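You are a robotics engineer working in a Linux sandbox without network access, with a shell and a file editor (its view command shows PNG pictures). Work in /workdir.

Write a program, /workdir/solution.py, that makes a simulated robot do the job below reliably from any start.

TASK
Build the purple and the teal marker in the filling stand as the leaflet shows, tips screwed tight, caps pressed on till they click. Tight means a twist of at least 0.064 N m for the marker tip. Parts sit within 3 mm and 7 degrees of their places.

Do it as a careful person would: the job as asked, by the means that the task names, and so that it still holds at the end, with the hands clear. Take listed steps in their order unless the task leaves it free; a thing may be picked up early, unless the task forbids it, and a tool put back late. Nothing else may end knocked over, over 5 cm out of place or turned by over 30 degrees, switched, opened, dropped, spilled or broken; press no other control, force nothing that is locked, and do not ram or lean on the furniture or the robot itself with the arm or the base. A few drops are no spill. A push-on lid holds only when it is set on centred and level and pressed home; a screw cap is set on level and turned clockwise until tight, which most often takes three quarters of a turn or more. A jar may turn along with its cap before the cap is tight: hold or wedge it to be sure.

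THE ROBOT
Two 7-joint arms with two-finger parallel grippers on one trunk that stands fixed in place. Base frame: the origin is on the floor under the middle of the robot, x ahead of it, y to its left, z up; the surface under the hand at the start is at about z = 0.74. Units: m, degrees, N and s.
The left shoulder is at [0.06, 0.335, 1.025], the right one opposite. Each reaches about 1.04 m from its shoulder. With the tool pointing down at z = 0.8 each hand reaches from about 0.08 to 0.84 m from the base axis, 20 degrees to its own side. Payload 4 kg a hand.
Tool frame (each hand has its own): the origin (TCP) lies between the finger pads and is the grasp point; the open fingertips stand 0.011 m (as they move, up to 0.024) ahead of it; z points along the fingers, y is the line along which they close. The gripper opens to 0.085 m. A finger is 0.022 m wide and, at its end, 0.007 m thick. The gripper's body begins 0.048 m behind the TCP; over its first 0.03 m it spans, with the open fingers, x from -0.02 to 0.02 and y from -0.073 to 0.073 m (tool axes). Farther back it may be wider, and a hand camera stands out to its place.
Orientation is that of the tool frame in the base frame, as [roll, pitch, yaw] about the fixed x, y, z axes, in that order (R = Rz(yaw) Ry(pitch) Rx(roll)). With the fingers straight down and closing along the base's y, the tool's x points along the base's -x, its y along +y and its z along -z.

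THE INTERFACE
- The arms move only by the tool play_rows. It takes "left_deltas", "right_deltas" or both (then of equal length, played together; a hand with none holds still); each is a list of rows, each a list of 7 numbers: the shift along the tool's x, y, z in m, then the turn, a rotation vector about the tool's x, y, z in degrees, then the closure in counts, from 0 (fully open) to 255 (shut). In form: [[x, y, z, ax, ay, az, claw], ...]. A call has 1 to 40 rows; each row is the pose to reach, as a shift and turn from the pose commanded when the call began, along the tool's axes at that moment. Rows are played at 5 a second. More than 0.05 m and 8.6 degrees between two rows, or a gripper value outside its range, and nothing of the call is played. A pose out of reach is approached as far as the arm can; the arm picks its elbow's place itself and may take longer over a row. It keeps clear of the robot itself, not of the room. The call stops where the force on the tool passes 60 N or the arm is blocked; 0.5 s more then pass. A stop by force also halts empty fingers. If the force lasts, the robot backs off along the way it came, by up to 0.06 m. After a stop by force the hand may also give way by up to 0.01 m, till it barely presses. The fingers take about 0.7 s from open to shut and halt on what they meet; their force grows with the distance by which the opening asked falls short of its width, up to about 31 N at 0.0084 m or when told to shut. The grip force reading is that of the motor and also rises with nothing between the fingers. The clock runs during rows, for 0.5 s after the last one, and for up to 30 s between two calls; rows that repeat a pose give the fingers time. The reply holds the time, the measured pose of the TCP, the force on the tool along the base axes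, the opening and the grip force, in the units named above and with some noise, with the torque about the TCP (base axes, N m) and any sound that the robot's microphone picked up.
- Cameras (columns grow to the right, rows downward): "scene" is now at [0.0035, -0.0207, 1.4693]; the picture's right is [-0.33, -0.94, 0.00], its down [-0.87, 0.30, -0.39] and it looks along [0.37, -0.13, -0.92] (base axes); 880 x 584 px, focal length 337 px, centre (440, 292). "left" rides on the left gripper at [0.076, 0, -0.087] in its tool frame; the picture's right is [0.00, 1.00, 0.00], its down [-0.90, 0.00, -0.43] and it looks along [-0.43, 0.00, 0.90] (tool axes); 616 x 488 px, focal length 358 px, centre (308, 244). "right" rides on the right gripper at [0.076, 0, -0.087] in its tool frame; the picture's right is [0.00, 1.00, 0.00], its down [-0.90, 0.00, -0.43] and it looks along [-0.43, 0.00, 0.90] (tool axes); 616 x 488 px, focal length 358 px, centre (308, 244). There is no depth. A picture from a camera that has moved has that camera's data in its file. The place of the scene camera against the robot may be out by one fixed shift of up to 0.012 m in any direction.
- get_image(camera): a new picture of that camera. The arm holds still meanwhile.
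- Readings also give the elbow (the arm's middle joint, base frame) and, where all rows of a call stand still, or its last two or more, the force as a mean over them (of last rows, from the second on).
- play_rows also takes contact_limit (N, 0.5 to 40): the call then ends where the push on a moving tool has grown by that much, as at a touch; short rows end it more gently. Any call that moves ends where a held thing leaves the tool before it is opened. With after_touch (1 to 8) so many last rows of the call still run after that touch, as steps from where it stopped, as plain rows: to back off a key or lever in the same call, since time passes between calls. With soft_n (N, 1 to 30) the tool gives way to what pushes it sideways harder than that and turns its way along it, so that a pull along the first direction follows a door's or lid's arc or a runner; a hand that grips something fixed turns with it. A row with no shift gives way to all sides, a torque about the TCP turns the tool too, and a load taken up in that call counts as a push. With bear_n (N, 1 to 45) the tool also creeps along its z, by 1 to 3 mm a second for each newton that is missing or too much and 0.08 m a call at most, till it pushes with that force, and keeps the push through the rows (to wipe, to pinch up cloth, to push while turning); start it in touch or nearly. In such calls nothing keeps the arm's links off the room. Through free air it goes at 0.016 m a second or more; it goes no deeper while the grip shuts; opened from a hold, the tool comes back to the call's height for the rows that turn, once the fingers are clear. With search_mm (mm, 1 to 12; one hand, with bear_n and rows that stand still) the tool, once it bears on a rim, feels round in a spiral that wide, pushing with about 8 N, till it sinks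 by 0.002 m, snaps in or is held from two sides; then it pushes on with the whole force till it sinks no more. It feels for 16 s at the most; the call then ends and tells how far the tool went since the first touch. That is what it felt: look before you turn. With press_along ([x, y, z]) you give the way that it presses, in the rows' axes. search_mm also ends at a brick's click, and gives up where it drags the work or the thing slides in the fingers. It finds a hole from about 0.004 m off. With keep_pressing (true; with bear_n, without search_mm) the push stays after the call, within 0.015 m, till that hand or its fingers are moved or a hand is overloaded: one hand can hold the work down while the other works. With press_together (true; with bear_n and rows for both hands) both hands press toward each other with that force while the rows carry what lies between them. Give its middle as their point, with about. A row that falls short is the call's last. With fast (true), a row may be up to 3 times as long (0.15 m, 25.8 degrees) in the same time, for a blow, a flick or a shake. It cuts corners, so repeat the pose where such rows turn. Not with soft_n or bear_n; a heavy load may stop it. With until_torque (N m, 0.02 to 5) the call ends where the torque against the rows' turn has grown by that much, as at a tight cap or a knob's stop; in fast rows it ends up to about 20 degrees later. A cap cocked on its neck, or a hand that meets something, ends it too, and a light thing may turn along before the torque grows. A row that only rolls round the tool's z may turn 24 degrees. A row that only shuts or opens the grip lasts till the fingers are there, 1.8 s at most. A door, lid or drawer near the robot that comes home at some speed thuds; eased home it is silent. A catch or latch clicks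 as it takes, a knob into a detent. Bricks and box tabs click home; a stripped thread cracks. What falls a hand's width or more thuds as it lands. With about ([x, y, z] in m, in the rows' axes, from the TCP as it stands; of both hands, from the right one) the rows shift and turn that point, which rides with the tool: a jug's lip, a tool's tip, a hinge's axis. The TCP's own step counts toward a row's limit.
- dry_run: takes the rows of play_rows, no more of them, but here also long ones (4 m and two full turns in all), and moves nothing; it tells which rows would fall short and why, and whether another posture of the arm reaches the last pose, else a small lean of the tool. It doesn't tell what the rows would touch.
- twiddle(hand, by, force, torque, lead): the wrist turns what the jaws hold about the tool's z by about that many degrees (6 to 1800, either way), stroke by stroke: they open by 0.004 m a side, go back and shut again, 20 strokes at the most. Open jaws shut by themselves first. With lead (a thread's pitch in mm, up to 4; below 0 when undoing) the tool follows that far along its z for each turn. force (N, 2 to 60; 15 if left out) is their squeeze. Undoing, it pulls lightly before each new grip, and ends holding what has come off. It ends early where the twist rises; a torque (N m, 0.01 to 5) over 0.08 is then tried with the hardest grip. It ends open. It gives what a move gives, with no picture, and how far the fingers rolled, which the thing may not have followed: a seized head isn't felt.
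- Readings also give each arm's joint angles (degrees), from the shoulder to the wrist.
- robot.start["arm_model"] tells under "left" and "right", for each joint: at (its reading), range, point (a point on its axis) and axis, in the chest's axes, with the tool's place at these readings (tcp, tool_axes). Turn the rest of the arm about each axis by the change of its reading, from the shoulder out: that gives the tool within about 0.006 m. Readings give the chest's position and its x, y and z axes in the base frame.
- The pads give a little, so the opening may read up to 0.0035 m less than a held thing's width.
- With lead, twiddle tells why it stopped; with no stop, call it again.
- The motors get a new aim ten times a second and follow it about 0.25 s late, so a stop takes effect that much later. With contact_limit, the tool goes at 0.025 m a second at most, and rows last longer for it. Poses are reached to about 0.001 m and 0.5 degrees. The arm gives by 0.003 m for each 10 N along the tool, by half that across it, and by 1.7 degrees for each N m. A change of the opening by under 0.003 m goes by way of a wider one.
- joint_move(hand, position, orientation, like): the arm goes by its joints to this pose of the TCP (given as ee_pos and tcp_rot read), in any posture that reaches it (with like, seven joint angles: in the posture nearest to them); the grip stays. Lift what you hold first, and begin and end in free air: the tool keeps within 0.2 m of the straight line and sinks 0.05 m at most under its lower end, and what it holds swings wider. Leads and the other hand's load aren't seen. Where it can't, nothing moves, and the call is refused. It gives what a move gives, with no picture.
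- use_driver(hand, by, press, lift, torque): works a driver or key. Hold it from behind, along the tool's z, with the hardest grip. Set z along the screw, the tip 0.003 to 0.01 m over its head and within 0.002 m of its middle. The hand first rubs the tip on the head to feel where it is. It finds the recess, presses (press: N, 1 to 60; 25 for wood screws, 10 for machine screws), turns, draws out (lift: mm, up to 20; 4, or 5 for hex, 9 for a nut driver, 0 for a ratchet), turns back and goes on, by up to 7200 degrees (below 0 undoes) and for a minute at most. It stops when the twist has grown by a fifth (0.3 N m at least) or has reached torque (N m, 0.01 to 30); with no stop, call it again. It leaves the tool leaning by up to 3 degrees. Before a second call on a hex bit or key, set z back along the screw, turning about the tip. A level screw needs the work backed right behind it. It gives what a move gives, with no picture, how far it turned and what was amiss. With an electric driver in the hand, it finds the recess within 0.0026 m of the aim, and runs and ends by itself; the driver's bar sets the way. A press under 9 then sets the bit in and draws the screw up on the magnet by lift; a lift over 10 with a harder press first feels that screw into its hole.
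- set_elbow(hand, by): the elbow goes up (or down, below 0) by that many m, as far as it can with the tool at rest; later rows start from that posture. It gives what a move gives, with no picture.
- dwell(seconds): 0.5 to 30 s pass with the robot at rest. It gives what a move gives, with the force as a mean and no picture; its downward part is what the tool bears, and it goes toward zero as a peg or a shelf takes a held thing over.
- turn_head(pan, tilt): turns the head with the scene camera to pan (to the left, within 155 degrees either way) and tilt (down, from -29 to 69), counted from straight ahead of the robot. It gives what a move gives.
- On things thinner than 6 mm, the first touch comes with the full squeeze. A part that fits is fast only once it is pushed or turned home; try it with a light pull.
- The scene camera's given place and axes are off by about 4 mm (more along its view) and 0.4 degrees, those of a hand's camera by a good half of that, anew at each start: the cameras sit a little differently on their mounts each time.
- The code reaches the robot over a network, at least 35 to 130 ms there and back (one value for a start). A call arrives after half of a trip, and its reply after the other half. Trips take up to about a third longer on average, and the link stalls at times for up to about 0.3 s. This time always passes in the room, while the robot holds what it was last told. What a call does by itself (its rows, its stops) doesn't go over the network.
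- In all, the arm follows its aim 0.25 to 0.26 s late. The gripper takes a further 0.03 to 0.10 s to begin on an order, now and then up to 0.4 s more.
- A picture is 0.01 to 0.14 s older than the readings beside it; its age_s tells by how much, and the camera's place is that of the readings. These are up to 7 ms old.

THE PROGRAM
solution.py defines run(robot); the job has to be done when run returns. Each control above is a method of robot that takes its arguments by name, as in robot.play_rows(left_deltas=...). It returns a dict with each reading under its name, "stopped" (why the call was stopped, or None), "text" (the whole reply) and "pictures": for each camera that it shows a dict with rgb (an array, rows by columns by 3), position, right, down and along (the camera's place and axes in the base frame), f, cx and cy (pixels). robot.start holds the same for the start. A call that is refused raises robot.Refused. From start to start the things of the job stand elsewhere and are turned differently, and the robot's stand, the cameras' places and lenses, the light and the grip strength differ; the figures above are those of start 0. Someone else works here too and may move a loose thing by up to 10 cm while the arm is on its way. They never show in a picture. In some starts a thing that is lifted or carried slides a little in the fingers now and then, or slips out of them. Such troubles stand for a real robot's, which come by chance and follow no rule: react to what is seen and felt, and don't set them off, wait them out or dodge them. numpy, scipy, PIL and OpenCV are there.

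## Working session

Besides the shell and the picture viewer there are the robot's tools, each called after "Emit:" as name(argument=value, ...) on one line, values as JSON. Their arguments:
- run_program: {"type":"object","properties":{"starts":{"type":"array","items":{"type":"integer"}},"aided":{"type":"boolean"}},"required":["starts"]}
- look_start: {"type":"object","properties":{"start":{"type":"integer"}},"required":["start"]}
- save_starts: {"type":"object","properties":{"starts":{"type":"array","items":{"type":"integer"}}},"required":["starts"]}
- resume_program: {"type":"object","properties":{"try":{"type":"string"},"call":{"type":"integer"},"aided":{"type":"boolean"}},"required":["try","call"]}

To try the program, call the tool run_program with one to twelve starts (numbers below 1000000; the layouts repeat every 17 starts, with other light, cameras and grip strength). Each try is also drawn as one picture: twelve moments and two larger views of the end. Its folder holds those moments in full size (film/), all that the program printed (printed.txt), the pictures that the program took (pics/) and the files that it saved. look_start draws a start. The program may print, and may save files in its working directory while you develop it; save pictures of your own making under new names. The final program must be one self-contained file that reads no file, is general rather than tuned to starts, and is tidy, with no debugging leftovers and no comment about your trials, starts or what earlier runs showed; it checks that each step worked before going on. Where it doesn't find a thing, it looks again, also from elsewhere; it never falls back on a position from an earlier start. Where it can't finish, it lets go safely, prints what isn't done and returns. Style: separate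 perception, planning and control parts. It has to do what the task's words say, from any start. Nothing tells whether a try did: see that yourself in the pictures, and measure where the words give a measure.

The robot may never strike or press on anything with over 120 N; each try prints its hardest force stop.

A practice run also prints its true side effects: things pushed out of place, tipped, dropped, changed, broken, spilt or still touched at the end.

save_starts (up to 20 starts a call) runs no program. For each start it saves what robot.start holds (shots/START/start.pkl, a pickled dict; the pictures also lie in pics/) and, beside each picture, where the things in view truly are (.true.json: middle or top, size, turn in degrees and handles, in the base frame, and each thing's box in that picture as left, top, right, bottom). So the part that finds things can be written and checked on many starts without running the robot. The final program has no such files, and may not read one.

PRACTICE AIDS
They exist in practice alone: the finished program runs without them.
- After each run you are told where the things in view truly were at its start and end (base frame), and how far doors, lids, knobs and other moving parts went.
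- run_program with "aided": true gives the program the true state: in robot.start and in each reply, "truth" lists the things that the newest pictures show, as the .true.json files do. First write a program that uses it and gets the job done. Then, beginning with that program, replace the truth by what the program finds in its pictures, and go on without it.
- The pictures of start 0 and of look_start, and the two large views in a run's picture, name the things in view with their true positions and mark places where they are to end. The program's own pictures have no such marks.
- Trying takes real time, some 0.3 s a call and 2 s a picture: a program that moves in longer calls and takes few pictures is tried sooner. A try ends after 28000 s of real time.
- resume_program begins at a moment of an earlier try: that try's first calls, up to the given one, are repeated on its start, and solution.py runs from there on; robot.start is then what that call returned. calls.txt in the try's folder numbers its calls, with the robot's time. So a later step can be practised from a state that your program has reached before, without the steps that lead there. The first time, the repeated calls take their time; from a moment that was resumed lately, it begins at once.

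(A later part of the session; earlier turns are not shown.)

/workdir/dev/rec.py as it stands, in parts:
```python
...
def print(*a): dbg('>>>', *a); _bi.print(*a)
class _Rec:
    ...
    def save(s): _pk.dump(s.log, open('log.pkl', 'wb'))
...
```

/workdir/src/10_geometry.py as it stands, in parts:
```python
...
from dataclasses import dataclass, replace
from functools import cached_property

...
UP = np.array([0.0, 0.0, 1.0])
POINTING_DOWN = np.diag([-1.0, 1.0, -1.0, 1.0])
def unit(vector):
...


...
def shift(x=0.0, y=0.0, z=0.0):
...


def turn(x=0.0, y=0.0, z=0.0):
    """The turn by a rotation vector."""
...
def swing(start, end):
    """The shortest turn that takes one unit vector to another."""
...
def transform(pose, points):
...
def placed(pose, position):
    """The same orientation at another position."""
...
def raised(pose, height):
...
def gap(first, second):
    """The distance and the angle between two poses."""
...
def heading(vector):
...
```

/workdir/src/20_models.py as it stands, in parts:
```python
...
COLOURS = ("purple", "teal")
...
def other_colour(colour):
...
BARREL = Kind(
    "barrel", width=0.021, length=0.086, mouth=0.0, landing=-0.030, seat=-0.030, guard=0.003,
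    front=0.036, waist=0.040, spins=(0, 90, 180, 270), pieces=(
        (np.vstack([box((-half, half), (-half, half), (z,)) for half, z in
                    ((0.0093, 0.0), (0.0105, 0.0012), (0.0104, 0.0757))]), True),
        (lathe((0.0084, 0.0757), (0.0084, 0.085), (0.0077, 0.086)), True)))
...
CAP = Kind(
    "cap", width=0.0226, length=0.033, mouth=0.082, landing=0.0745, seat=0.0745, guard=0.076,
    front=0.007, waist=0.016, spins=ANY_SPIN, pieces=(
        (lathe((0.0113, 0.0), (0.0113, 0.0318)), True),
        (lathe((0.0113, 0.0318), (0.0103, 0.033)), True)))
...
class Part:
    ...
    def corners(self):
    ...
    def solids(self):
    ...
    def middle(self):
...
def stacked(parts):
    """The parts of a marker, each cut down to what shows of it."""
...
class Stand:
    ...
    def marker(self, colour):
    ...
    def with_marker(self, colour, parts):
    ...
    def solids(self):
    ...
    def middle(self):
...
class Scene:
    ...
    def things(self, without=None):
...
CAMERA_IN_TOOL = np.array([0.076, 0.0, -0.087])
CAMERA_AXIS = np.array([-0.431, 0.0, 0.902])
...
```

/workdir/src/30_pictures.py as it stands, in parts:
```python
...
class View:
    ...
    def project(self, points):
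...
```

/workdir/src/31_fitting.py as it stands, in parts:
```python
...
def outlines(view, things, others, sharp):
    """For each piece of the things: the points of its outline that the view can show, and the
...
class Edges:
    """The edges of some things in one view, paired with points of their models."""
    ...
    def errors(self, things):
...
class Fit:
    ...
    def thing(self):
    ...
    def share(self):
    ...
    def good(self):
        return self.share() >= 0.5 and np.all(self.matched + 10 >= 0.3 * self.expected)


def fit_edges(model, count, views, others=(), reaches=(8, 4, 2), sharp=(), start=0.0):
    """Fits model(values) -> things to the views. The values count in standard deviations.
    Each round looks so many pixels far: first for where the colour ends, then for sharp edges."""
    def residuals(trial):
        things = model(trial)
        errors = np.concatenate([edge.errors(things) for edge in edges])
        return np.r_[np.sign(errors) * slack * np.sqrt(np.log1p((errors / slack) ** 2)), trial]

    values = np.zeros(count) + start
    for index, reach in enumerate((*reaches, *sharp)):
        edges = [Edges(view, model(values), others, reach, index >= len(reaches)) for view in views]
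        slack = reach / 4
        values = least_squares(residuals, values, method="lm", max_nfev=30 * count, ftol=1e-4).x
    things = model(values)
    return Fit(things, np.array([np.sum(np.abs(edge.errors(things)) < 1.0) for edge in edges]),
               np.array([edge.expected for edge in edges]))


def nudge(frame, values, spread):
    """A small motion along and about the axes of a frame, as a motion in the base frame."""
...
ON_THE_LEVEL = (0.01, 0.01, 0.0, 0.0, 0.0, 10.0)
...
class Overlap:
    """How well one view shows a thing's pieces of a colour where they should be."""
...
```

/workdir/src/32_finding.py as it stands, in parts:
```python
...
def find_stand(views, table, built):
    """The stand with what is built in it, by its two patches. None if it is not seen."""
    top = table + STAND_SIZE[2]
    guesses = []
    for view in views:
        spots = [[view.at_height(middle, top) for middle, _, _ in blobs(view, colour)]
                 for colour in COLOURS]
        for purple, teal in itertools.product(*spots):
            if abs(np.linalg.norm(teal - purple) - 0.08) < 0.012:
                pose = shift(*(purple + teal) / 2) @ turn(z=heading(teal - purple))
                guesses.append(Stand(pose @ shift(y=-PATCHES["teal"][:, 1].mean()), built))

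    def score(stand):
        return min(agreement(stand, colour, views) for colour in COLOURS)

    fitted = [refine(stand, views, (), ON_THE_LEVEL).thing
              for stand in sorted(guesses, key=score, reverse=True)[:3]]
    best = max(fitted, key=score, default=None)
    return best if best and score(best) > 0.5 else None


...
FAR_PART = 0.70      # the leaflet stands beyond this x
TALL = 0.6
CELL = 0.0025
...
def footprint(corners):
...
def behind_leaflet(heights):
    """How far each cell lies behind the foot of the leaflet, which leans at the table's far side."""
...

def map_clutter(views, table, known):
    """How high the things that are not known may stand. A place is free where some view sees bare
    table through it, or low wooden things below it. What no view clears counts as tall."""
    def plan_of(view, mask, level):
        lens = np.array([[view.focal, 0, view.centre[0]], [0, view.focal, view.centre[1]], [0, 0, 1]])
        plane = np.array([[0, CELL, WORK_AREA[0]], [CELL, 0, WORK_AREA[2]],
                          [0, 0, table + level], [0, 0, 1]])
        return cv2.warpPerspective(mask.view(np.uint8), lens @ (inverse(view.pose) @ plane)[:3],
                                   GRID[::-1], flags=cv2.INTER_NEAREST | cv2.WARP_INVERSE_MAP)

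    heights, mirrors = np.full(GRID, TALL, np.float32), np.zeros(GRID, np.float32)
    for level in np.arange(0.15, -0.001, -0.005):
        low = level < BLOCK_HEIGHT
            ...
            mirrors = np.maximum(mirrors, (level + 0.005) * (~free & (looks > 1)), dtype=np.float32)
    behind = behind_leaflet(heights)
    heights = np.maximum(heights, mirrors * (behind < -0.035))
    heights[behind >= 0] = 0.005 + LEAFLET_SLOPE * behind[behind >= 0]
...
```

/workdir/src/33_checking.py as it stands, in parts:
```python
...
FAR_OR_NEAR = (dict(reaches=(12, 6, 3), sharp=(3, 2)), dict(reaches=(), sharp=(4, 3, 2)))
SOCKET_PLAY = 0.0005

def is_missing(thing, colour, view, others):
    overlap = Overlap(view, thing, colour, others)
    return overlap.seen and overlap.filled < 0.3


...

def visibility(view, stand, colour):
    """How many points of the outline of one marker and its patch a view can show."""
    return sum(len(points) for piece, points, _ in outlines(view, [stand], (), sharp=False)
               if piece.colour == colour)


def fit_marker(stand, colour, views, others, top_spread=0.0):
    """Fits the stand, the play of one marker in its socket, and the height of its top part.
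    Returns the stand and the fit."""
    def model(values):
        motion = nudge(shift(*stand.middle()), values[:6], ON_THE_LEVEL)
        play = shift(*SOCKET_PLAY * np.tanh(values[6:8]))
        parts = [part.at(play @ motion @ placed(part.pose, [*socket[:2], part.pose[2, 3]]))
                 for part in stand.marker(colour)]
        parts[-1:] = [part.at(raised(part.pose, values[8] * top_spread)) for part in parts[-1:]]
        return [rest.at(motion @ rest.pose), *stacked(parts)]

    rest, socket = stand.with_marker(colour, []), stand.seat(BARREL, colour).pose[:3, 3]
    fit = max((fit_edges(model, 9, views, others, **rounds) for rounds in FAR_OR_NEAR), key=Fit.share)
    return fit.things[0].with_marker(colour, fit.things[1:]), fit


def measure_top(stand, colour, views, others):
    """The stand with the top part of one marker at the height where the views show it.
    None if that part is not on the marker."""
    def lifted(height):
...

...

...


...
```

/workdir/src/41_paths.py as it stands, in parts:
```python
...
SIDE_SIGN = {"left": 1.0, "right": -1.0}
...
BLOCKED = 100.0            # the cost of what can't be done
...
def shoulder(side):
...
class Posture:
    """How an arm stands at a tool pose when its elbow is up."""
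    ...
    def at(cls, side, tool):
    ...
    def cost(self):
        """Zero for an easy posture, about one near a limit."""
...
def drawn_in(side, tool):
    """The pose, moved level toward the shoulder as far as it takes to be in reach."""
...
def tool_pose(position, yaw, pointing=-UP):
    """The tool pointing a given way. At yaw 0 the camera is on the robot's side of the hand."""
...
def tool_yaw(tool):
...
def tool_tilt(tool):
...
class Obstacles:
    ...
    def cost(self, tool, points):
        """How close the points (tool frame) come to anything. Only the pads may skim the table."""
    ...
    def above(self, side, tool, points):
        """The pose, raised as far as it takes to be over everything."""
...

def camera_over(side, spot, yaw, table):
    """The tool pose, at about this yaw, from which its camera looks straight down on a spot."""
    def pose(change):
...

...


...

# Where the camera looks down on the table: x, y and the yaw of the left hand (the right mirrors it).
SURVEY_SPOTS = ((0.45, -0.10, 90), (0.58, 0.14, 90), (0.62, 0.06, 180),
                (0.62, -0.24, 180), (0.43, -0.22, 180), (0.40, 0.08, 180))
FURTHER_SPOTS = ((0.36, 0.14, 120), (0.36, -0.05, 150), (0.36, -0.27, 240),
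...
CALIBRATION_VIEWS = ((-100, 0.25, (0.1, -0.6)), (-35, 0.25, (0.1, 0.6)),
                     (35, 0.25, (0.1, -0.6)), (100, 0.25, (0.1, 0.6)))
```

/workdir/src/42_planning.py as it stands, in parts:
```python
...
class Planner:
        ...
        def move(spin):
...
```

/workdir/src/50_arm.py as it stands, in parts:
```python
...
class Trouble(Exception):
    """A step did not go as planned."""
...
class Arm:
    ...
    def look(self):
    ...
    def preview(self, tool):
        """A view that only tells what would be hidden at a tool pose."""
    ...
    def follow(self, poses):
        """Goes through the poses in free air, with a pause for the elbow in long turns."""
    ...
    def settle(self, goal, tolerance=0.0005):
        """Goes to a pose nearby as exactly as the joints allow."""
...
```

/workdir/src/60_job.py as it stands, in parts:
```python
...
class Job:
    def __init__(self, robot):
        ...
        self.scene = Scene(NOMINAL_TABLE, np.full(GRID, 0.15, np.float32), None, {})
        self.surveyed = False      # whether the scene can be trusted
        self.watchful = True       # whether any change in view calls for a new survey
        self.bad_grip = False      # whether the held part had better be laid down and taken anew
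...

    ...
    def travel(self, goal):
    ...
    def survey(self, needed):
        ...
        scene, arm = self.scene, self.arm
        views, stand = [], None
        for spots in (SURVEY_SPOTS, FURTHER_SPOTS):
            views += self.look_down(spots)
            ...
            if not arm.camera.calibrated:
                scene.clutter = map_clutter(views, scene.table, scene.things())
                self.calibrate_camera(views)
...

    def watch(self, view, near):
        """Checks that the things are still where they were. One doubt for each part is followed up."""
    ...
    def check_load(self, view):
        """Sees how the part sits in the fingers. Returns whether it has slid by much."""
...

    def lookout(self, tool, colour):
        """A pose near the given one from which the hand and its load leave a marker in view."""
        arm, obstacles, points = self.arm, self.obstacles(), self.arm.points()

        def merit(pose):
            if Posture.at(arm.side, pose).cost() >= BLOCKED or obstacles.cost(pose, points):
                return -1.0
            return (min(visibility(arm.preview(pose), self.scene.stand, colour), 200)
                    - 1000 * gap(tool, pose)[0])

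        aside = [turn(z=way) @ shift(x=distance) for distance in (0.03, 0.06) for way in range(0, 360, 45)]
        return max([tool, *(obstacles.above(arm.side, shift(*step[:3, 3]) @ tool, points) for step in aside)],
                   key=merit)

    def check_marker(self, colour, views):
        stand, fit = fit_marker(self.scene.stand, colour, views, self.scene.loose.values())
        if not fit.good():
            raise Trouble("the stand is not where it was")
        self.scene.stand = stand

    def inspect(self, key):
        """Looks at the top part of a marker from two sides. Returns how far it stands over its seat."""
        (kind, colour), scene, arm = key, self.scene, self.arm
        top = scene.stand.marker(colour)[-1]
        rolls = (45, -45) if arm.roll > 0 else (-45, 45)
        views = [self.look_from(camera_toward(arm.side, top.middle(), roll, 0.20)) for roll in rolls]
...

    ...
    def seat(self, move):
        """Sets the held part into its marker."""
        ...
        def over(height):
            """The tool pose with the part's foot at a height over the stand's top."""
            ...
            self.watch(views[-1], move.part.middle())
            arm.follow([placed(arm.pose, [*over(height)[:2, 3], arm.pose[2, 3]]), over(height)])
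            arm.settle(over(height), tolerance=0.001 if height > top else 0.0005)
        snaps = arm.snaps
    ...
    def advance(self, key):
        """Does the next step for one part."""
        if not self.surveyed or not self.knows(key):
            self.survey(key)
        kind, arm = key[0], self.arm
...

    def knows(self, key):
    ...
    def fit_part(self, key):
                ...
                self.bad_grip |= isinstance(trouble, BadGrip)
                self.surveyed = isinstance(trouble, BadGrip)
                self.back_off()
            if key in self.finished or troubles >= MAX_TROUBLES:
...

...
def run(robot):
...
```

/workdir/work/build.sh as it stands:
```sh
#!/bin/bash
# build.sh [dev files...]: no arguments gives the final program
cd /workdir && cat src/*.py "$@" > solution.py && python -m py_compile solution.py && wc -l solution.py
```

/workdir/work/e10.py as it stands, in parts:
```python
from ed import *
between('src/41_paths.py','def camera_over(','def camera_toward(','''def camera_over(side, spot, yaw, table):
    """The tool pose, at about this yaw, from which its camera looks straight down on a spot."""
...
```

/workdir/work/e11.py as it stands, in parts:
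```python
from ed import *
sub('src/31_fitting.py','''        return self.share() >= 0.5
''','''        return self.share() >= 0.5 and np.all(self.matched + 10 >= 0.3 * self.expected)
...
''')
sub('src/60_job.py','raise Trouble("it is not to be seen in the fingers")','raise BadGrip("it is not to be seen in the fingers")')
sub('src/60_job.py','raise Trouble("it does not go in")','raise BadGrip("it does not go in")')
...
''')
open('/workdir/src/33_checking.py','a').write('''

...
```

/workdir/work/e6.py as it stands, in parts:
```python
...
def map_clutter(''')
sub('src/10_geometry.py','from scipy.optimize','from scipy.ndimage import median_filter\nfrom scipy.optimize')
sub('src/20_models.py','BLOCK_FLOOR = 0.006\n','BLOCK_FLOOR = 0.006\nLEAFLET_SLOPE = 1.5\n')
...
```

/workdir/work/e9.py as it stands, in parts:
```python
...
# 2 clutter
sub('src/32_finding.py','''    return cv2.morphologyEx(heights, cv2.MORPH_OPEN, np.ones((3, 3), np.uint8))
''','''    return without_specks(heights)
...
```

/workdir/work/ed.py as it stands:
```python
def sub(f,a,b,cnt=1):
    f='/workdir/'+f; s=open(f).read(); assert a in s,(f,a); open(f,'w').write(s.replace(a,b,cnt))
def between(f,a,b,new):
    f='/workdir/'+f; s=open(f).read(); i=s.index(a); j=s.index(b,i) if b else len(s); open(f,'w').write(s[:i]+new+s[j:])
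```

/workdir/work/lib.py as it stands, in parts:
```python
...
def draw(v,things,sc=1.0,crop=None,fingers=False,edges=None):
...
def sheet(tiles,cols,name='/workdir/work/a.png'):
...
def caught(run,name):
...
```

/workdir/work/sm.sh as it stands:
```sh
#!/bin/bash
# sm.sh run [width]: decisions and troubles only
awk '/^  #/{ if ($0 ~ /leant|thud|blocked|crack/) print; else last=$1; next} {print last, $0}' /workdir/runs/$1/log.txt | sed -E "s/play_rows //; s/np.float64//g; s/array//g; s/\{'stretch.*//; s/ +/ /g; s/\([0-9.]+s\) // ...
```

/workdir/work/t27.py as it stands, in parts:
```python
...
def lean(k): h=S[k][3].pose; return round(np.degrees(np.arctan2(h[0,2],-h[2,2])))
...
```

View /workdir/work/a.png

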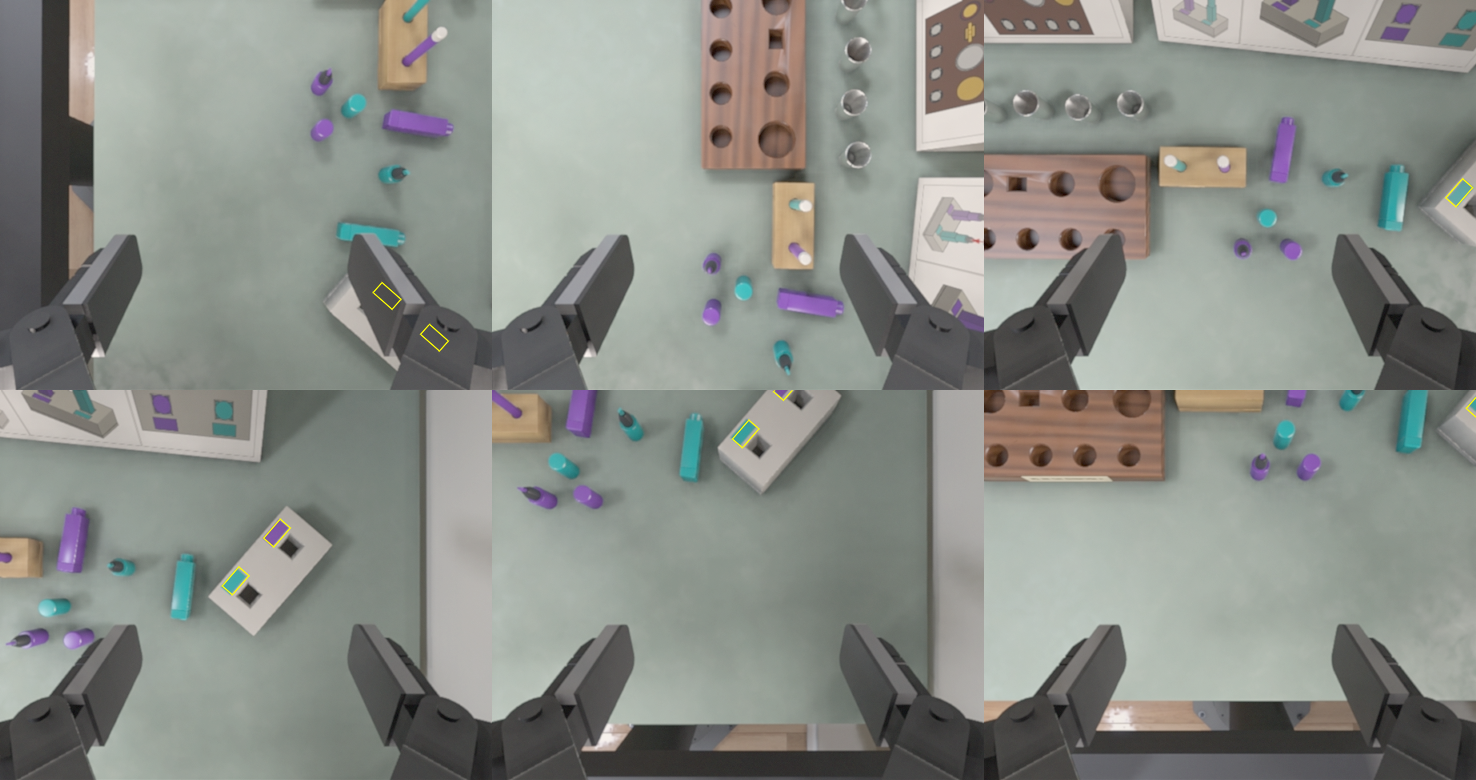

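```bash
cd /workdir/work && cat > t34.py <<'EOF'
from lib import *
T=[]
c=caught('017_start12','fit_marker')
def tile(v,st,colour,h=130):
    e=Edges(v,[st],(),2,True)
    return draw(v,[st],480,crop=(v.project(st.seat(BARREL,colour).pose[:3,3]+[0,0,0.05]),h),edges=e)
for i,a,r in c:
    if i==87: T+=[tile(v,r[0],'purple') for v in a[2]]
    if i>256 and len(T)<3: T+=[draw(a[2][-1],[r[0]],480,crop=((308,244),308),edges=Edges(a[2][-1],[r[0]],(),2,True))]
for i,a,r in caught('017_start9','fit_marker'):
    if i==97: T+=[draw(a[2][-1],[r[0]],480,crop=((308,244),308))]
for i,a,r in caught('017_start10','fit_marker'):
    f=fit_marker(a[0],a[1],a[2],a[3])[1]
    if not f.good() and len(a[2])<3: print(i,f.matched,f.expected); T+=[draw(a[2][-1],[r[0]],480,crop=((308,244),308),edges=Edges(a[2][-1],[r[0]],(),2,True))]
sheet(T[:6],3)
EOF
python t34.py; cd ..; work/sm.sh 017_start12 170 | grep fit_marker | tail -4
```

```text
68 [0] [0]
360 [195] [411]
#276 * fit_marker [-1.1 -1.4 0. ] 1.9 seat [544.4 95.4] [35] [85]
#293 * fit_marker [0.4 1.6 0. ] 2.47 seat [546.2 95.4] [47] [89]
#296 * fit_marker [-0.5 -1.1 0. ] 1.42 seat [545.9 95.3] [36 44] [89 88]
#314 * fit_marker [1. 1.8 0. ] 2.23 seat [546.7 95.7] [48] [101]
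```

View /workdir/work/a.png

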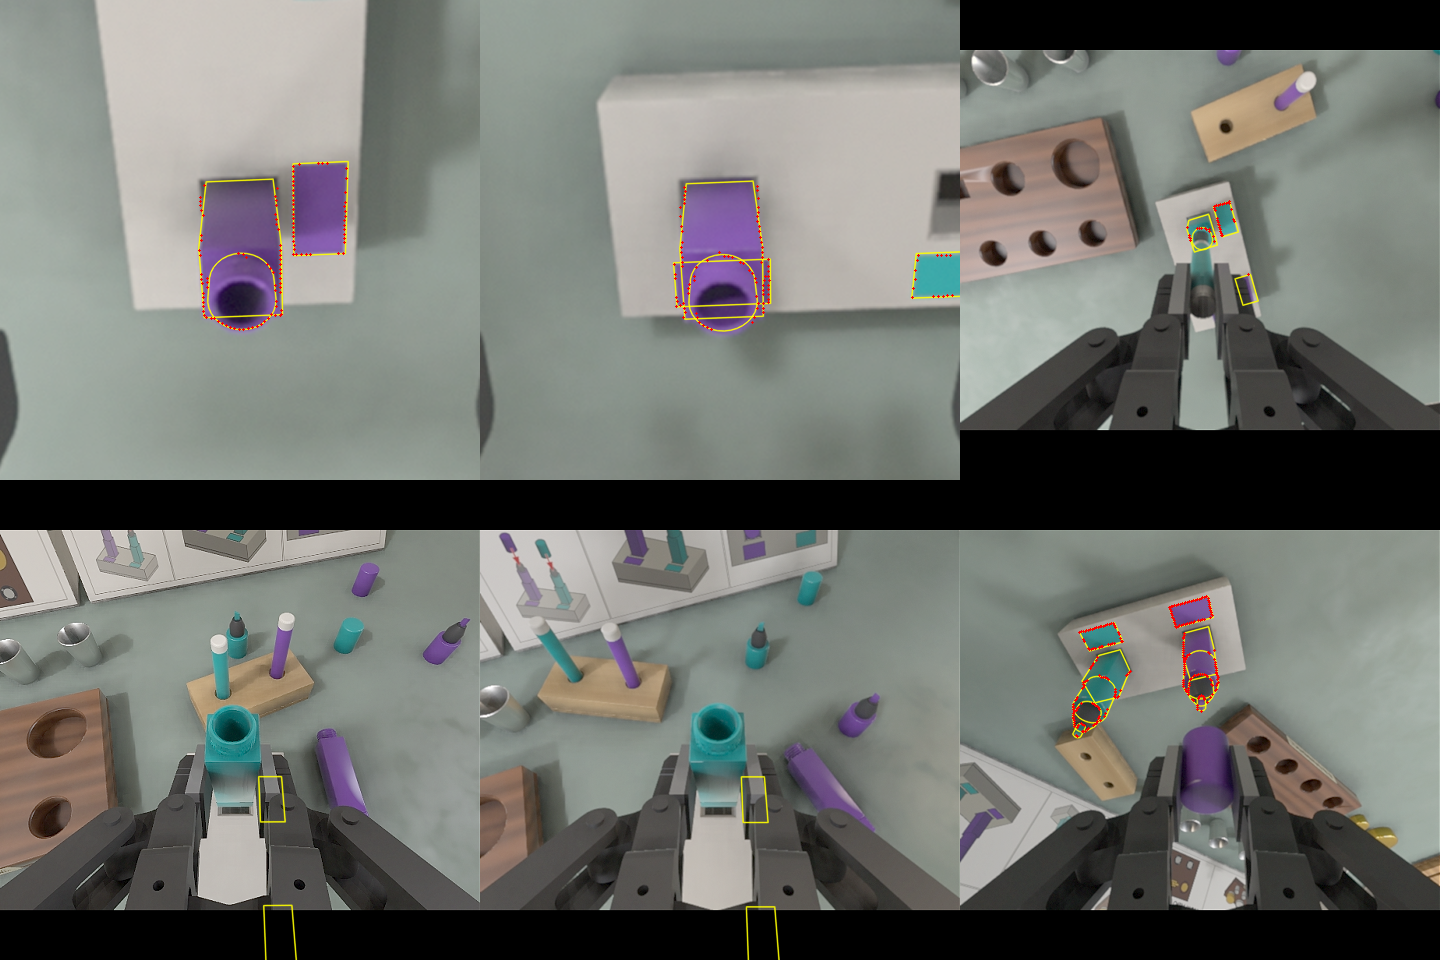

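```bash
cd /workdir/work && cat > t35.py <<'EOF'
import os; os.environ['OMP_NUM_THREADS']='1'; os.environ['OPENBLAS_NUM_THREADS']='1'
from lib import *
import multiprocessing as mp
cv2.setNumThreads(1)
def stats(st,colour,V,others):
    s,f=fit_marker(st,colour,V,others)
    E=[Edges(v,f.things,others,2,True) for v in V]; ex=max(sum(e.expected for e in E),1)
    sh=[sum(np.sum(np.abs(e.errors(f.things))<t) for e in E)/ex for t in (1.0,1.5)]
    O=[Overlap(v,s,c,others) for v in V[-1:] for c in COLOURS]; O=[o for o in O if o.seen]
    a=sum(o.area for o in O)
    return [ex,*sh,sum(o.score*o.area for o in O)/a if a else np.nan,sum(o.filled*o.area for o in O)/a if a else np.nan,1e3*np.linalg.norm((s.seat(CAP,colour).pose-TR.seat(CAP,colour).pose)[:2,3])]
def job(run):
    global TR
    out=[]; rng=np.random.default_rng(0)
    for k,(i,a,r) in enumerate(caught(run,'fit_marker')):
        if len(a[2])>2 or k%2: continue
        TR=r[0]; w=rng.uniform(0,360); d=rng.uniform(0.02,0.08)
        bad=a[0].at(shift(*(turn(z=w)@shift(x=d))[:3,3])@a[0].pose)
        out.append([int(run.split('start')[1]),i,*stats(a[0],a[1],a[2],a[3]),*stats(bad,a[1],a[2],a[3])])
    return out
with mp.Pool(2) as P: R=np.array(sum(P.map(job,['017_start%d'%s for s in (3,5,8,9,10,11,12)]),[]))
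np.save('t35.npy',R)
P=R[R[:,2]>30]; N=R[(R[:,8]>30)&(R[:,13]>4)]
q=[0,2,10,50,90,98,100]
for j,n in enumerate(('share1','share1.5','score','filled')): print(n,'pos',np.nanpercentile(P[:,3+j],q),'neg',np.nanpercentile(N[:,9+j],q))
print(len(P),len(N)); print(P[np.argsort(P[:,4])[:5],:8]); print(P[np.argsort(P[:,5])[:5],:8]); print(N[np.argsort(-N[:,10])[:5]][:,[0,1,8,9,10,11,12,13]])
EOF
time python t35.py
```

```text
share1 pos [0.435 0.524 0.6   0.704 0.828 0.932 1.   ] neg [0.    0.    0.    0.076 0.191 0.295 0.357]
share1.5 pos [0.506 0.609 0.654 0.754 0.853 0.934 1.   ] neg [0.    0.    0.    0.085 0.221 0.315 0.357]
score pos [0.789 0.811 0.832 0.889 0.929 0.954 0.961] neg [0.    0.    0.    0.024 0.381 0.632 0.675]
filled pos [0.789 0.811 0.832 0.893 0.931 0.954 0.963] neg [0.    0.    0.    0.026 0.418 0.752 0.791]
80 71
[[ 12.    276.     85.      0.435   0.506   0.815   0.815   0.   ]
 [ 12.    296.    177.      0.514   0.593   0.789   0.789   0.   ]
 [ 11.    166.    124.      0.556   0.621   0.929   0.931   0.   ]
 [ 10.    380.    410.      0.532   0.627   0.89    0.894   0.   ]
 [  5.     68.     51.      0.608   0.627     nan     nan   0.   ]]
[[ 12.    296.    177.      0.514   0.593   0.789   0.789   0.   ]
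 [  5.    137.    238.      0.697   0.714   0.807   0.807   0.   ]
 [ 12.    276.     85.      0.435   0.506   0.815   0.815   0.   ]
 [  5.    298.    240.      0.596   0.637   0.819   0.82    0.   ]
 [  3.    254.    597.      0.657   0.734   0.826   0.826   0.17 ]]
[[  5.     68.     56.      0.357   0.357   0.      0.     34.384]
 [  8.    147.    438.      0.299   0.315   0.64    0.722   9.079]
 [  8.    204.    200.      0.29    0.315   0.675   0.791  45.07 ]
 [ 12.    228.     39.      0.205   0.282   0.619   0.77   20.999]
 [ 11.    166.     90.      0.256   0.267   0.      0.     74.74 ]]
real	0m21.133s
user	0m39.063s
sys	0m1.109s
```

```bash
cd /workdir && for s in 3 9 10; do grep -E "twiddle" runs/017_start$s/log.txt | sed -E "s/ +/ /g; s/J \[.*E \[[^]]*\]//; s/\{'hand': //; s/'torque.*'lead': 2.0\}//" | cut -c1-330; done; work/sm.sh 017_start10 150 | grep -B3 -A3 "no room" | cut -c1-420; work/sm.sh 017_start8 150 | grep -B3 "been moved"
```

```text
 #244 twiddle t=458.0 l 0 'left', 'by': 1300.2489229962598,  [0.4953, 0.0941, 0.8546] [179.8, 0.6, 122.1] F [0.7, 1.0, -0.6] w 0.0349  ['fingers rolled: 930.0', 'strokes: 6']
 #245 twiddle t=483.1 l 0 'left', 'by': 370.2489229962598,  [0.4945, 0.0948, 0.854] [-179.4, 0.5, -158.0] F [0.6, 0.4, -0.7] w 0.0349  the twist at the wrist rose to the torque asked for ['fingers rolled: 136.0', 'strokes: 3', 'stopped: the twist at the wrist rose to the torque asked for']
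 #285 twiddle t=600.7 l 0 'left', 'by': 1296.917057561987,  [0.5288, 0.0224, 0.8551] [-180.0, 0.6, 134.0] F [0.3, 0.3, -0.1] w 0.0353  ['fingers rolled: 910.0', 'strokes: 6']
 #286 twiddle t=626.4 l 0 'left', 'by': 386.9170575619869,  [0.5292, 0.0225, 0.8546] [-179.2, 0.3, -166.2] F [0.2, 0.1, -0.9] w 0.0353  the twist at the wrist rose to the torque asked for ['fingers rolled: 143.0', 'strokes: 3', 'stopped: the twist at the wrist rose to the torque asked for']
 #356 twiddle t=687.0 l 0 'left', 'by': 1179.77858541615,  [0.4016, 0.1013, 0.8544] [-179.9, 0.2, 108.6] F [0.5, -0.7, 0.6] w 0.035  ['fingers rolled: 940.0', 'strokes: 6']
 #357 twiddle t=711.8 l 0 'left', 'by': 239.77858541615,  [0.4011, 0.1016, 0.8541] [-179.8, -0.6, -162.7] F [0.2, -0.4, -0.1] w 0.035  the twist at the wrist rose to the torque asked for ['fingers rolled: 143.0', 'strokes: 3', 'stopped: the twist at the wrist rose to the torque asked for']
 #296 twiddle t=560.1 l 0 'left', 'by': 1333.2313187582488,  [0.4562, 0.0649, 0.8539] [179.7, 0.1, 123.2] F [0.5, -0.1, -0.4] w 0.0352  ['fingers rolled: 920.0', 'strokes: 6']
 #297 twiddle t=585.2 l 0 'left', 'by': 413.2313187582488,  [0.4549, 0.0656, 0.8538] [179.8, 0.3, -170.1] F [0.3, -0.5, 1.0] w 0.0352  the twist at the wrist rose to the torque asked for ['fingers rolled: 144.0', 'strokes: 3', 'stopped: the twist at the wrist rose to the torque asked for']
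 #336 twiddle t=701.2 l 0 'left', 'by': 1284.8081948600752,  [0.525, 0.0244, 0.8525] [-179.6, 0.1, 137.3] F [-0.3, 0.1, 0.4] w 0.0354  ['fingers rolled: 910.0', 'strokes: 6']
 #337 twiddle t=726.2 l 0 'left', 'by': 374.8081948600752,  [0.5251, 0.0239, 0.8517] [-180.0, 0.1, -162.7] F [-0.6, -0.5, 0.8] w 0.0354  the twist at the wrist rose to the torque asked for ['fingers rolled: 144.0', 'strokes: 3', 'stopped: the twist at the wrist rose to the torque asked for']
#136 == inspect teal barrel
#143 * fit_marker [-0.3 0.3 0. ] 0.05 seat [529.1 34.5] [138 113] [187 169]
#143 * measure_top over seat -0.6 TRUE-EST [-0.1 -0.5 0.9] tilt 0/0
#143 >>> purple barrel: there is no room for the hand
#145 == survey purple barrel
#160 * find_stand [492.6 49.8 777.7] -22.5
#160 * fit_marker [-0.1 0.1 0. ] 0.15 seat [455.4 65.2] [85 75 68 0 74 93] [191 167 168 0 159 201]
#178 == seat cost 0.3 left purple barrel tool [432.4 42.3 806.8] yaw -99 tilt 55 lean -55 spin 270 
#183 * track_held foot [38.4 0.1 48.5] moved [-0.1 0.1 0.2] [-0. -0.1 0. ] TRUE-EST [0.9 0. 0.2] tilt 0/0
#183 * fit_marker [0.2 -0.4 0. ] 0.24 seat [430. 24.8] [187] [258]
#183 >>> purple barrel: something has been moved
```

```bash
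cd /workdir/work && cat > t36.py <<'EOF'
from lib import *
T=[]
for i,a,r in caught('017_start8','scene_changed'):
    if r:
        sc,v,near=a; print(i,[(str(p),round(Overlap(v,p,p.colour,sc.things(k)).filled,2),Overlap(v,p,p.colour,sc.things(k)).seen) for k,p in sc.loose.items()])
        T.append(draw(v,sc.things(),480,crop=((308,244),308)))
def plan(H,things):
    im=cv2.applyColorMap((np.clip(H/0.12,0,1)*255).astype(np.uint8),cv2.COLORMAP_JET)
    for t in things:
        for c in t.solids(): im[footprint(c)]=255
    return cv2.resize(im[20:290,60:330][::-1,::-1],(480,480),interpolation=cv2.INTER_NEAREST)
c=caught('017_start10','map_clutter'); print([x[0] for x in c])
for i,a,r in c[2:4]: T.append(plan(r,a[2]))
sheet(T,3)
EOF
python t36.py; cd ..; work/sm.sh 017_start10 150 | grep "==\|>>>" | head -16
```

```text
183 [('teal cap', 0.0, False), ('purple cap', np.float64(0.87), np.True_), ('purple cartridge', 0.0, False), ('teal tip', 0.0, False), ('purple tip', 0.0, np.False_), ('teal cartridge', 0.0, False)]
[19, 33, 86, 160, 376]
#4 == survey purple barrel
#33 == take cost 8.5 right teal barrel tool [637.9 -141.8 766. ] yaw -155 tilt 0 lean 90 spin None lying True 
#44 == lay cost 8.5 right teal barrel tool [487.3 -242.9 766.5] yaw -90 tilt 0 lean 90 spin None lying True 
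#51 == take cost 2.0 right teal barrel tool [487.3 -224.1 767.9] yaw -90 tilt 35 lean 55 spin None lying True 
#61 == seat cost 1.2 right teal barrel tool [513. 41.5 806.2] yaw 158 tilt 55 lean 55 spin 180 
#68 >>> teal barrel: the stand is not where it was
#69 == survey teal barrel
#86 == lay cost 9.1 right teal barrel tool [389.1 -128.9 767.8] yaw -135 tilt 35 lean 55 spin None lying True 
#93 == take cost 3.1 left teal barrel tool [389.5 -128.7 767.9] yaw -135 tilt 35 lean 55 spin None lying True 
#122 == seat cost 0.8 left teal barrel tool [535.9 50.5 807. ] yaw 68 tilt 55 lean 55 spin 90 
#136 == inspect teal barrel
#143 >>> purple barrel: there is no room for the hand
#145 == survey purple barrel
#160 == take cost 13.3 right purple barrel tool [484.7 -52.6 766. ] yaw -173 tilt 0 lean 90 spin None lying True 
#170 == lay cost 11.7 right purple barrel tool [450.9 -245.3 766.6] yaw -90 tilt 0 lean 90 spin None lying True 
#178 == take cost 5.0 left purple barrel tool [450.9 -202. 766.6] yaw 90 tilt 45 lean -45 spin None lying True 
```

View /workdir/work/a.png

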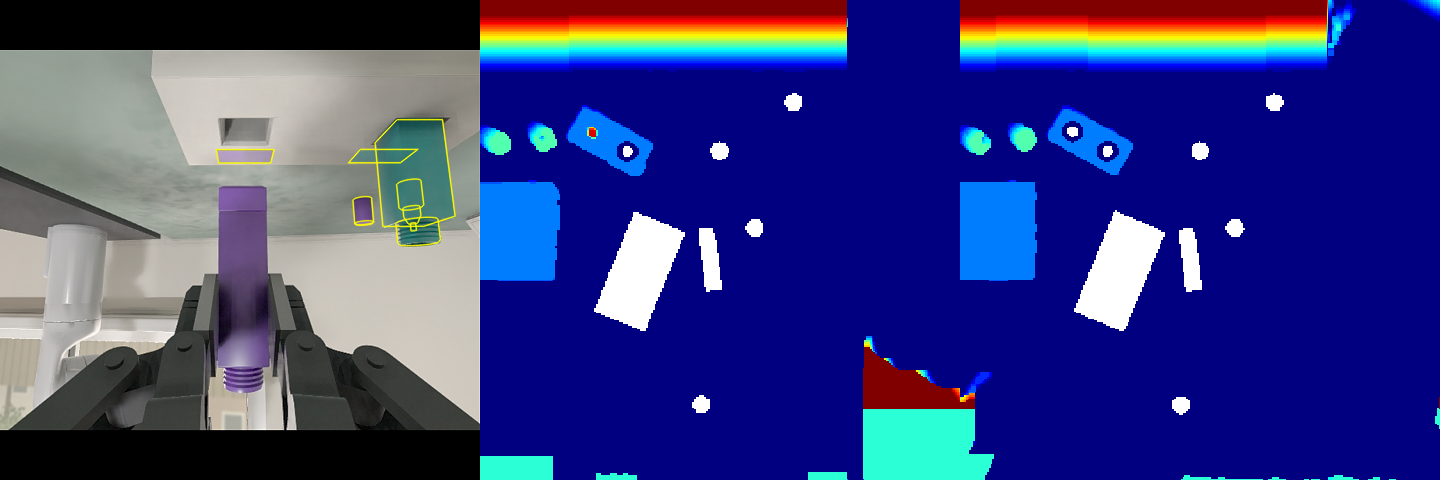

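```bash
cd /workdir/work && cat > e12.py <<'EOF'
from ed import *
sub('src/31_fitting.py','self.share() >= 0.5 and np.all(self.matched + 10 >= 0.3 * self.expected)','self.share() >= 0.42 and np.all(self.matched + 10 >= 0.25 * self.expected)')
sub('src/31_fitting.py','''    return Fit(things, np.array([np.sum(np.abs(edge.errors(things)) < 1.0) for edge in edges]),
               np.array([edge.expected for edge in edges]))''','''    matched = [np.sum(np.abs(edge.errors(things)) < 0.7 * reach) for edge in edges]
    return Fit(things, np.array(matched), np.array([edge.expected for edge in edges]))''')
sub('src/32_finding.py','''            if abs(np.linalg.norm(teal - purple) - 0.08) < 0.012:''','''            if abs(np.linalg.norm(teal - purple) - 0.08) < 0.012 and teal[0] + purple[0] < 2 * STAND_LIMIT:''')
sub('src/32_finding.py','''TALL = 0.6''','''STAND_LIMIT = 0.77   # and what looks like the stand beyond this x is its drawing there
TALL = 0.6''')
sub('src/41_paths.py','(0.43, -0.22, 180), (0.40, 0.08, 180)','(0.47, -0.22, 180), (0.42, 0.08, 180)')
between('src/41_paths.py','def camera_over(','# Where the camera looks down','''def first_possible(side, poses):
    return min(poses, key=lambda tool: Posture.at(side, tool).cost() >= BLOCKED)


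def camera_over(side, spot, yaw, table):
    """The tool pose, at about this yaw, from which its camera looks straight down on a spot."""
    def pose(change):
        tool = turn(z=yaw + change) @ swing(transform(POINTING_DOWN, CAMERA_AXIS), -UP) @ POINTING_DOWN
        return drawn_in(side, placed(tool, [*spot, table + 0.40] - transform(tool, CAMERA_IN_TOOL)))

    return first_possible(side, map(pose, (0, -30, 30, -60, 60, -90, 90)))


def camera_toward(side, point, roll, distance, lean=(0.0, 0.0)):
    """The tool pose, at about this roll, from which its camera looks at a point. The lean makes
    the tool point away from the shoulder and to the left of that."""
    def pose(share, ahead, outward):
        way = [lean[0] + ahead, share * lean[1] + SIDE_SIGN[side] * outward, -1.0]
        tool = tool_pose(np.zeros(3), away - 180 + roll, unit(transform(turn(z=away), way)))
        in_tool = CAMERA_IN_TOOL + distance * CAMERA_AXIS
        return drawn_in(side, placed(tool, point - transform(tool, in_tool)))

    away = heading(point - shoulder(side))
    return first_possible(side, itertools.starmap(pose, itertools.product(
        (1.0, 0.5, 0.0), (0.0, 0.25, -0.25), (0.0, 0.25))))


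''')
sub('src/41_paths.py',"side, poses):\n    return min(poses, key=lambda tool: Posture.at(side, tool).cost() >= BLOCKED)","side, poses):\n    return min(poses, key=lambda tool: Posture.at(side, tool).cost() >= BLOCKED)")
sub('src/33_checking.py','''    overlap = Overlap(view, thing, colour, others)
    return overlap.seen and overlap.filled < 0.3
''','''    """Whether a view shows that a thing is not in its place. A glancing one can't."""
    overlap = Overlap(view, thing, colour, others)
    steep = unit(view.pose[:3, 3] - thing.middle())[2] > 0.45
    return steep and overlap.seen and overlap.filled < 0.3
''')
between('src/33_checking.py','def visibility(','def measure_top','''def visibility(view, stand, colour):
    """How many points of outline a view can show of the stand; those of one marker count double."""
    return sum(len(points) * (1 + (piece.colour == colour))
               for piece, points, _ in outlines(view, [stand], (), sharp=False))


def fit_marker(stand, colour, views, others, top_spread=0.0):
    """Fits the stand, the play of one marker in its socket, and the height of its top part.
    Returns the stand and the fit."""
    def model(spread, values):
        motion = nudge(shift(*stand.middle()), values[:6], spread)
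        play = shift(*SOCKET_PLAY * np.tanh(values[6:8]))
        parts = [part.at(play @ motion @ placed(part.pose, [*socket[:2], part.pose[2, 3]]))
                 for part in stand.marker(colour)]
        parts[-1:] = [part.at(raised(part.pose, values[8] * top_spread)) for part in parts[-1:]]
        return [rest.at(motion @ rest.pose), *stacked(parts)]

    rest, socket = stand.with_marker(colour, []), stand.seat(BARREL, colour).pose[:3, 3]
    far, near = (fit_edges(partial(model, spread), 9, views, others, **rounds)
                 for spread, rounds in zip((ON_THE_LEVEL, HARDLY_MOVED), FAR_OR_NEAR))
    fit = far if far.share() > near.share() + 0.03 else near
    return fit.things[0].with_marker(colour, fit.things[1:]), fit


''')
sub('src/33_checking.py','SOCKET_PLAY = ','HARDLY_MOVED = (0.0004, 0.0004, 0.0, 0.0, 0.0, 0.4)\nSOCKET_PLAY = ')
sub('src/10_geometry.py','import cached_property','import cached_property, partial')
sub('src/32_finding.py','''def map_clutter(views, table, known):
    """How high the things that are not known may stand. A place is free where some view sees bare
    table through it, or low wooden things below it. What no view clears counts as tall."""''','''def map_clutter(views, table, known, earlier):
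    """How high the things that are not known may stand. A place is free where some view sees bare
    table through it, or low wooden things below it. What no view clears counts as tall, and what
    none shows is as an earlier map has it."""''')
sub('src/32_finding.py','''    behind = behind_leaflet(heights)
''','''    heights = np.minimum(heights, np.where(looks > 0, TALL, earlier))
    behind = behind_leaflet(heights)
''')
sub('src/60_job.py','map_clutter(views, scene.table, scene.things())','map_clutter(views, scene.table, scene.things(), earlier)',2)
sub('src/60_job.py','''        views, stand = [], None
''','''        views, stand, earlier = [], None, scene.clutter if scene.stand else TALL
''')
between('src/60_job.py','    def lookout(self','    def inspect(self','''    def lookout(self, tool, colour):
        """A pose near the given one from which the hand and its load leave a marker in view."""
        arm, obstacles, points = self.arm, self.obstacles(), self.arm.points()

        def merit(pose):
            if Posture.at(arm.side, pose).cost() >= BLOCKED or obstacles.cost(pose, points):
                return -np.inf
            distance, angle = gap(tool, pose)
            seen = visibility(arm.preview(pose), self.scene.stand, colour)
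            return min(seen, 300) - 1000 * distance - 2 * angle

        steps = [(turn(z=way) @ shift(x=distance))[:3, 3]
                 for distance in (0.04, 0.08) for way in range(0, 360, 45)]
        others = [obstacles.above(arm.side, shift(*step) @ pose, points)
                  for pose in (tool, tool_pose(tool[:3, 3], tool_yaw(tool))) for step in steps]
        return max([tool, *others], key=lambda pose: max(merit(pose), -100 if pose is tool else -np.inf))

    def check_marker(self, colour, views):
        stand, fit = fit_marker(self.scene.stand, colour, views, self.scene.loose.values())
        if fit.good():
            self.scene.stand = stand
        elif fit.expected.sum() > 40:
            raise Trouble("the stand is not where it was")

''')
sub('src/60_job.py','''            if Posture.at(arm.side, pose).cost() >= BLOCKED or obstacles.cost(pose, points):
                return -np.inf
''','')
sub('src/60_job.py','''        return max([tool, *others], key=lambda pose: max(merit(pose), -100 if pose is tool else -np.inf))
''','''        return max([tool, *(pose for pose in others if Posture.at(arm.side, pose).cost() < BLOCKED
                            and not obstacles.cost(pose, points))], key=merit)
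''')
sub('src/60_job.py','''            arm.follow([placed(arm.pose, [*over(height)[:2, 3], arm.pose[2, 3]]), over(height)])
''','''            if gap(arm.pose, over(height))[0] > 0.03 and height > top:
                self.travel(over(height))
''')
sub('src/60_job.py','''                self.surveyed = isinstance(trouble, BadGrip)
''','''                self.surveyed = False
''')
sub('src/60_job.py','''        if not self.surveyed or not self.knows(key):
''','''        if not (self.surveyed and self.knows(key) or self.arm.load and self.bad_grip):
''')
EOF
python e12.py; sed -n '/def seat/,/def insert/p' ../src/60_job.py; cat t26.py
```

```text
    def seat(self, move):
        """Sets the held part into its marker."""
        arm, scene = self.arm, self.scene
        kind, colour = move.part.key

        def over(height):
            """The tool pose with the part's foot at a height over the stand's top."""
            part = seating_pose(arm.load, scene.stand, move.spin)[1]
            return raised(part.pose @ inverse(arm.load.pose), height - kind.landing)

        top = max(corners[:, 2].max() for corners in
                  scene.stand.with_marker(other_colour(colour), []).solids()) - scene.stand.pose[2, 3]
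        self.travel(self.lookout(over(top + 0.03), colour))
        views = []
        for height in (top + 0.01, kind.mouth + 0.003):
            views.append(arm.look())
            if self.check_load(views[-1]):
                return
            self.check_marker(colour, views)
            self.watch(views[-1], move.part.middle())
            if gap(arm.pose, over(height))[0] > 0.03 and height > top:
                self.travel(over(height))
            arm.settle(over(height), tolerance=0.001 if height > top else 0.0005)
        snaps = arm.snaps
        self.insert(seating_pose(arm.load, scene.stand, move.spin)[0], kind)
        if kind is CAP and arm.snaps > snaps:
            self.fast.add(move.part.key)
        arm.release(kind)
        part = seating_pose(move.part.at(np.eye(4)), scene.stand, move.spin)[1]
        scene.stand = scene.stand.with_marker(colour, [*scene.stand.marker(colour), part])
        arm.rise(0.06)

    def insert(self, goal, kind):
from lib import *
import sys
RUNS=sys.argv[1:] or sorted(os.path.basename(os.path.dirname(f)) for f in glob.glob('/workdir/runs/01[5-9]*/caught.pkl'))
E=[];bad=[]
for run in RUNS:
    log=pickle.load(open(f'/workdir/runs/{run}/log.pkl','rb'))
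    for i,a,r in caught(run,'fit_marker'):
        st,colour,views,others=a[:4]
        if not views[-1].load or not st.marker(colour): continue
        s2,fit=fit_marker(st,colour,views,others); b=s2.seat(TIP,colour).pose[:3,3]
        T=[t for t in log[i][2].get('truth',[]) if t['name']=='marker barrel']
        if not T: continue
        t=min(T,key=lambda t:np.linalg.norm(np.array(t['centre'][:2])-b[:2]))
        e=np.r_[np.array(t['centre'][:2])-b[:2],0]; x=unit(views[-1].tool[:3,0]*[1,1,0])
        E.append([e@x*1e3,e@cross(UP,x)*1e3,fit.share()])
        if np.linalg.norm(e)>1.2e-3 or not fit.good(): print(run,i,views[-1].load,np.round(E[-1],2),fit.expected,t['tilt'])
E=np.array(E); print(len(E),'mean',E.mean(0),'sd',E.std(0))
```

```bash
cd /workdir/work && cat > e13.py <<'EOF'
from ed import *
between('src/60_job.py','''        top = max(corners[:, 2].max() for corners in''','''        snaps = arm.snaps''','''        def has_slid():
            views.append(arm.look())
            slid = self.check_load(views[-1])
            self.check_marker(colour, views)
            self.watch(views[-1], move.part.middle())
            return slid

        views = []
        top = max(corners[:, 2].max() for corners in
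                  scene.stand.with_marker(other_colour(colour), []).solids()) - scene.stand.pose[2, 3]
        self.travel(self.lookout(over(top + 0.03), colour))
        if has_slid():
            return
        if gap(arm.pose, over(top + 0.03))[0] > 0.02:
            self.travel(over(top + 0.02))
        arm.settle(over(top + 0.01), tolerance=0.001)
        if has_slid():
            return
        arm.settle(over(kind.mouth + 0.003))
''')
EOF
python e13.py; time python t26.py $(cd ../runs; ls -d 016* 017*) | tail -15; cat > t37.py <<'EOF'
from lib import *
for side in SIDE_SIGN:
  for p in ((0.633,-0.271),(0.44,0.09),(0.4,-0.3),(0.7,0.1),(0.35,-0.1)):
    P=np.array([*p,0.778]); o=[]
    for place in (*CALIBRATION_VIEWS,(45,0.2),(-45,0.2)):
        t=camera_toward(side,P+[0,0,0.06*(len(place)==2)],*place); o.append('%.1f/%.0f'%(min(Posture.at(side,t).cost(),99),tool_tilt(t)))
    print(side,p,o)
EOF
python t37.py
```

```text
016_start3 289 teal cap [-0.31  0.53  0.2 ] [6] 0
016_start3 305 teal cap [0.05 0.72 0.07] [2] 0
016_start3 321 teal cap [-0.17  0.85  0.  ] [0] 0
016_start3 337 teal cap [-0.09  1.01  0.  ] [0] 0
016_start4 213 teal tip [ 1.09 -0.54  0.69] [408] 0
017_start12 259 teal cartridge [1.57 0.69 0.52] [87] 0
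132 mean [0.119 0.006 0.741] sd [0.397 0.314 0.147]
left (0.633, -0.271) ['1.2/26', '99.0/31', '99.0/31', '1.1/25', '99.0/0', '99.0/0']
left (0.44, 0.09) ['0.9/31', '0.2/31', '0.0/31', '0.9/31', '0.0/0', '0.0/0']
left (0.4, -0.3) ['1.0/20', '0.3/19', '0.1/35', '1.6/18', '0.0/14', '0.1/14']
left (0.7, 0.1) ['0.8/31', '0.0/35', '0.8/20', '0.8/31', '0.0/14', '0.0/14']
left (0.35, -0.1) ['0.8/31', '0.9/18', '0.0/31', '0.9/18', '0.0/0', '0.0/0']
right (0.633, -0.271) ['0.7/31', '0.0/6', '0.0/31', '1.1/20', '0.0/0', '0.0/0']
right (0.44, 0.09) ['1.5/31', '0.0/31', '1.0/31', '0.7/31', '0.0/0', '0.0/0']
right (0.4, -0.3) ['0.8/32', '0.0/6', '0.0/31', '1.5/18', '0.0/0', '0.0/0']
right (0.7, 0.1) ['0.8/35', '0.6/26', '0.5/25', '0.8/35', '1.0/14', '1.0/14']
right (0.35, -0.1) ['1.0/32', '0.0/31', '0.8/31', '0.8/20', '0.0/0', '0.0/0']
real	0m36.201s
user	0m34.989s
sys	0m0.944s
```

```bash
cd /workdir && work/build.sh dev/rec.py dev/hooks.py
```

```text
2092 solution.py
```

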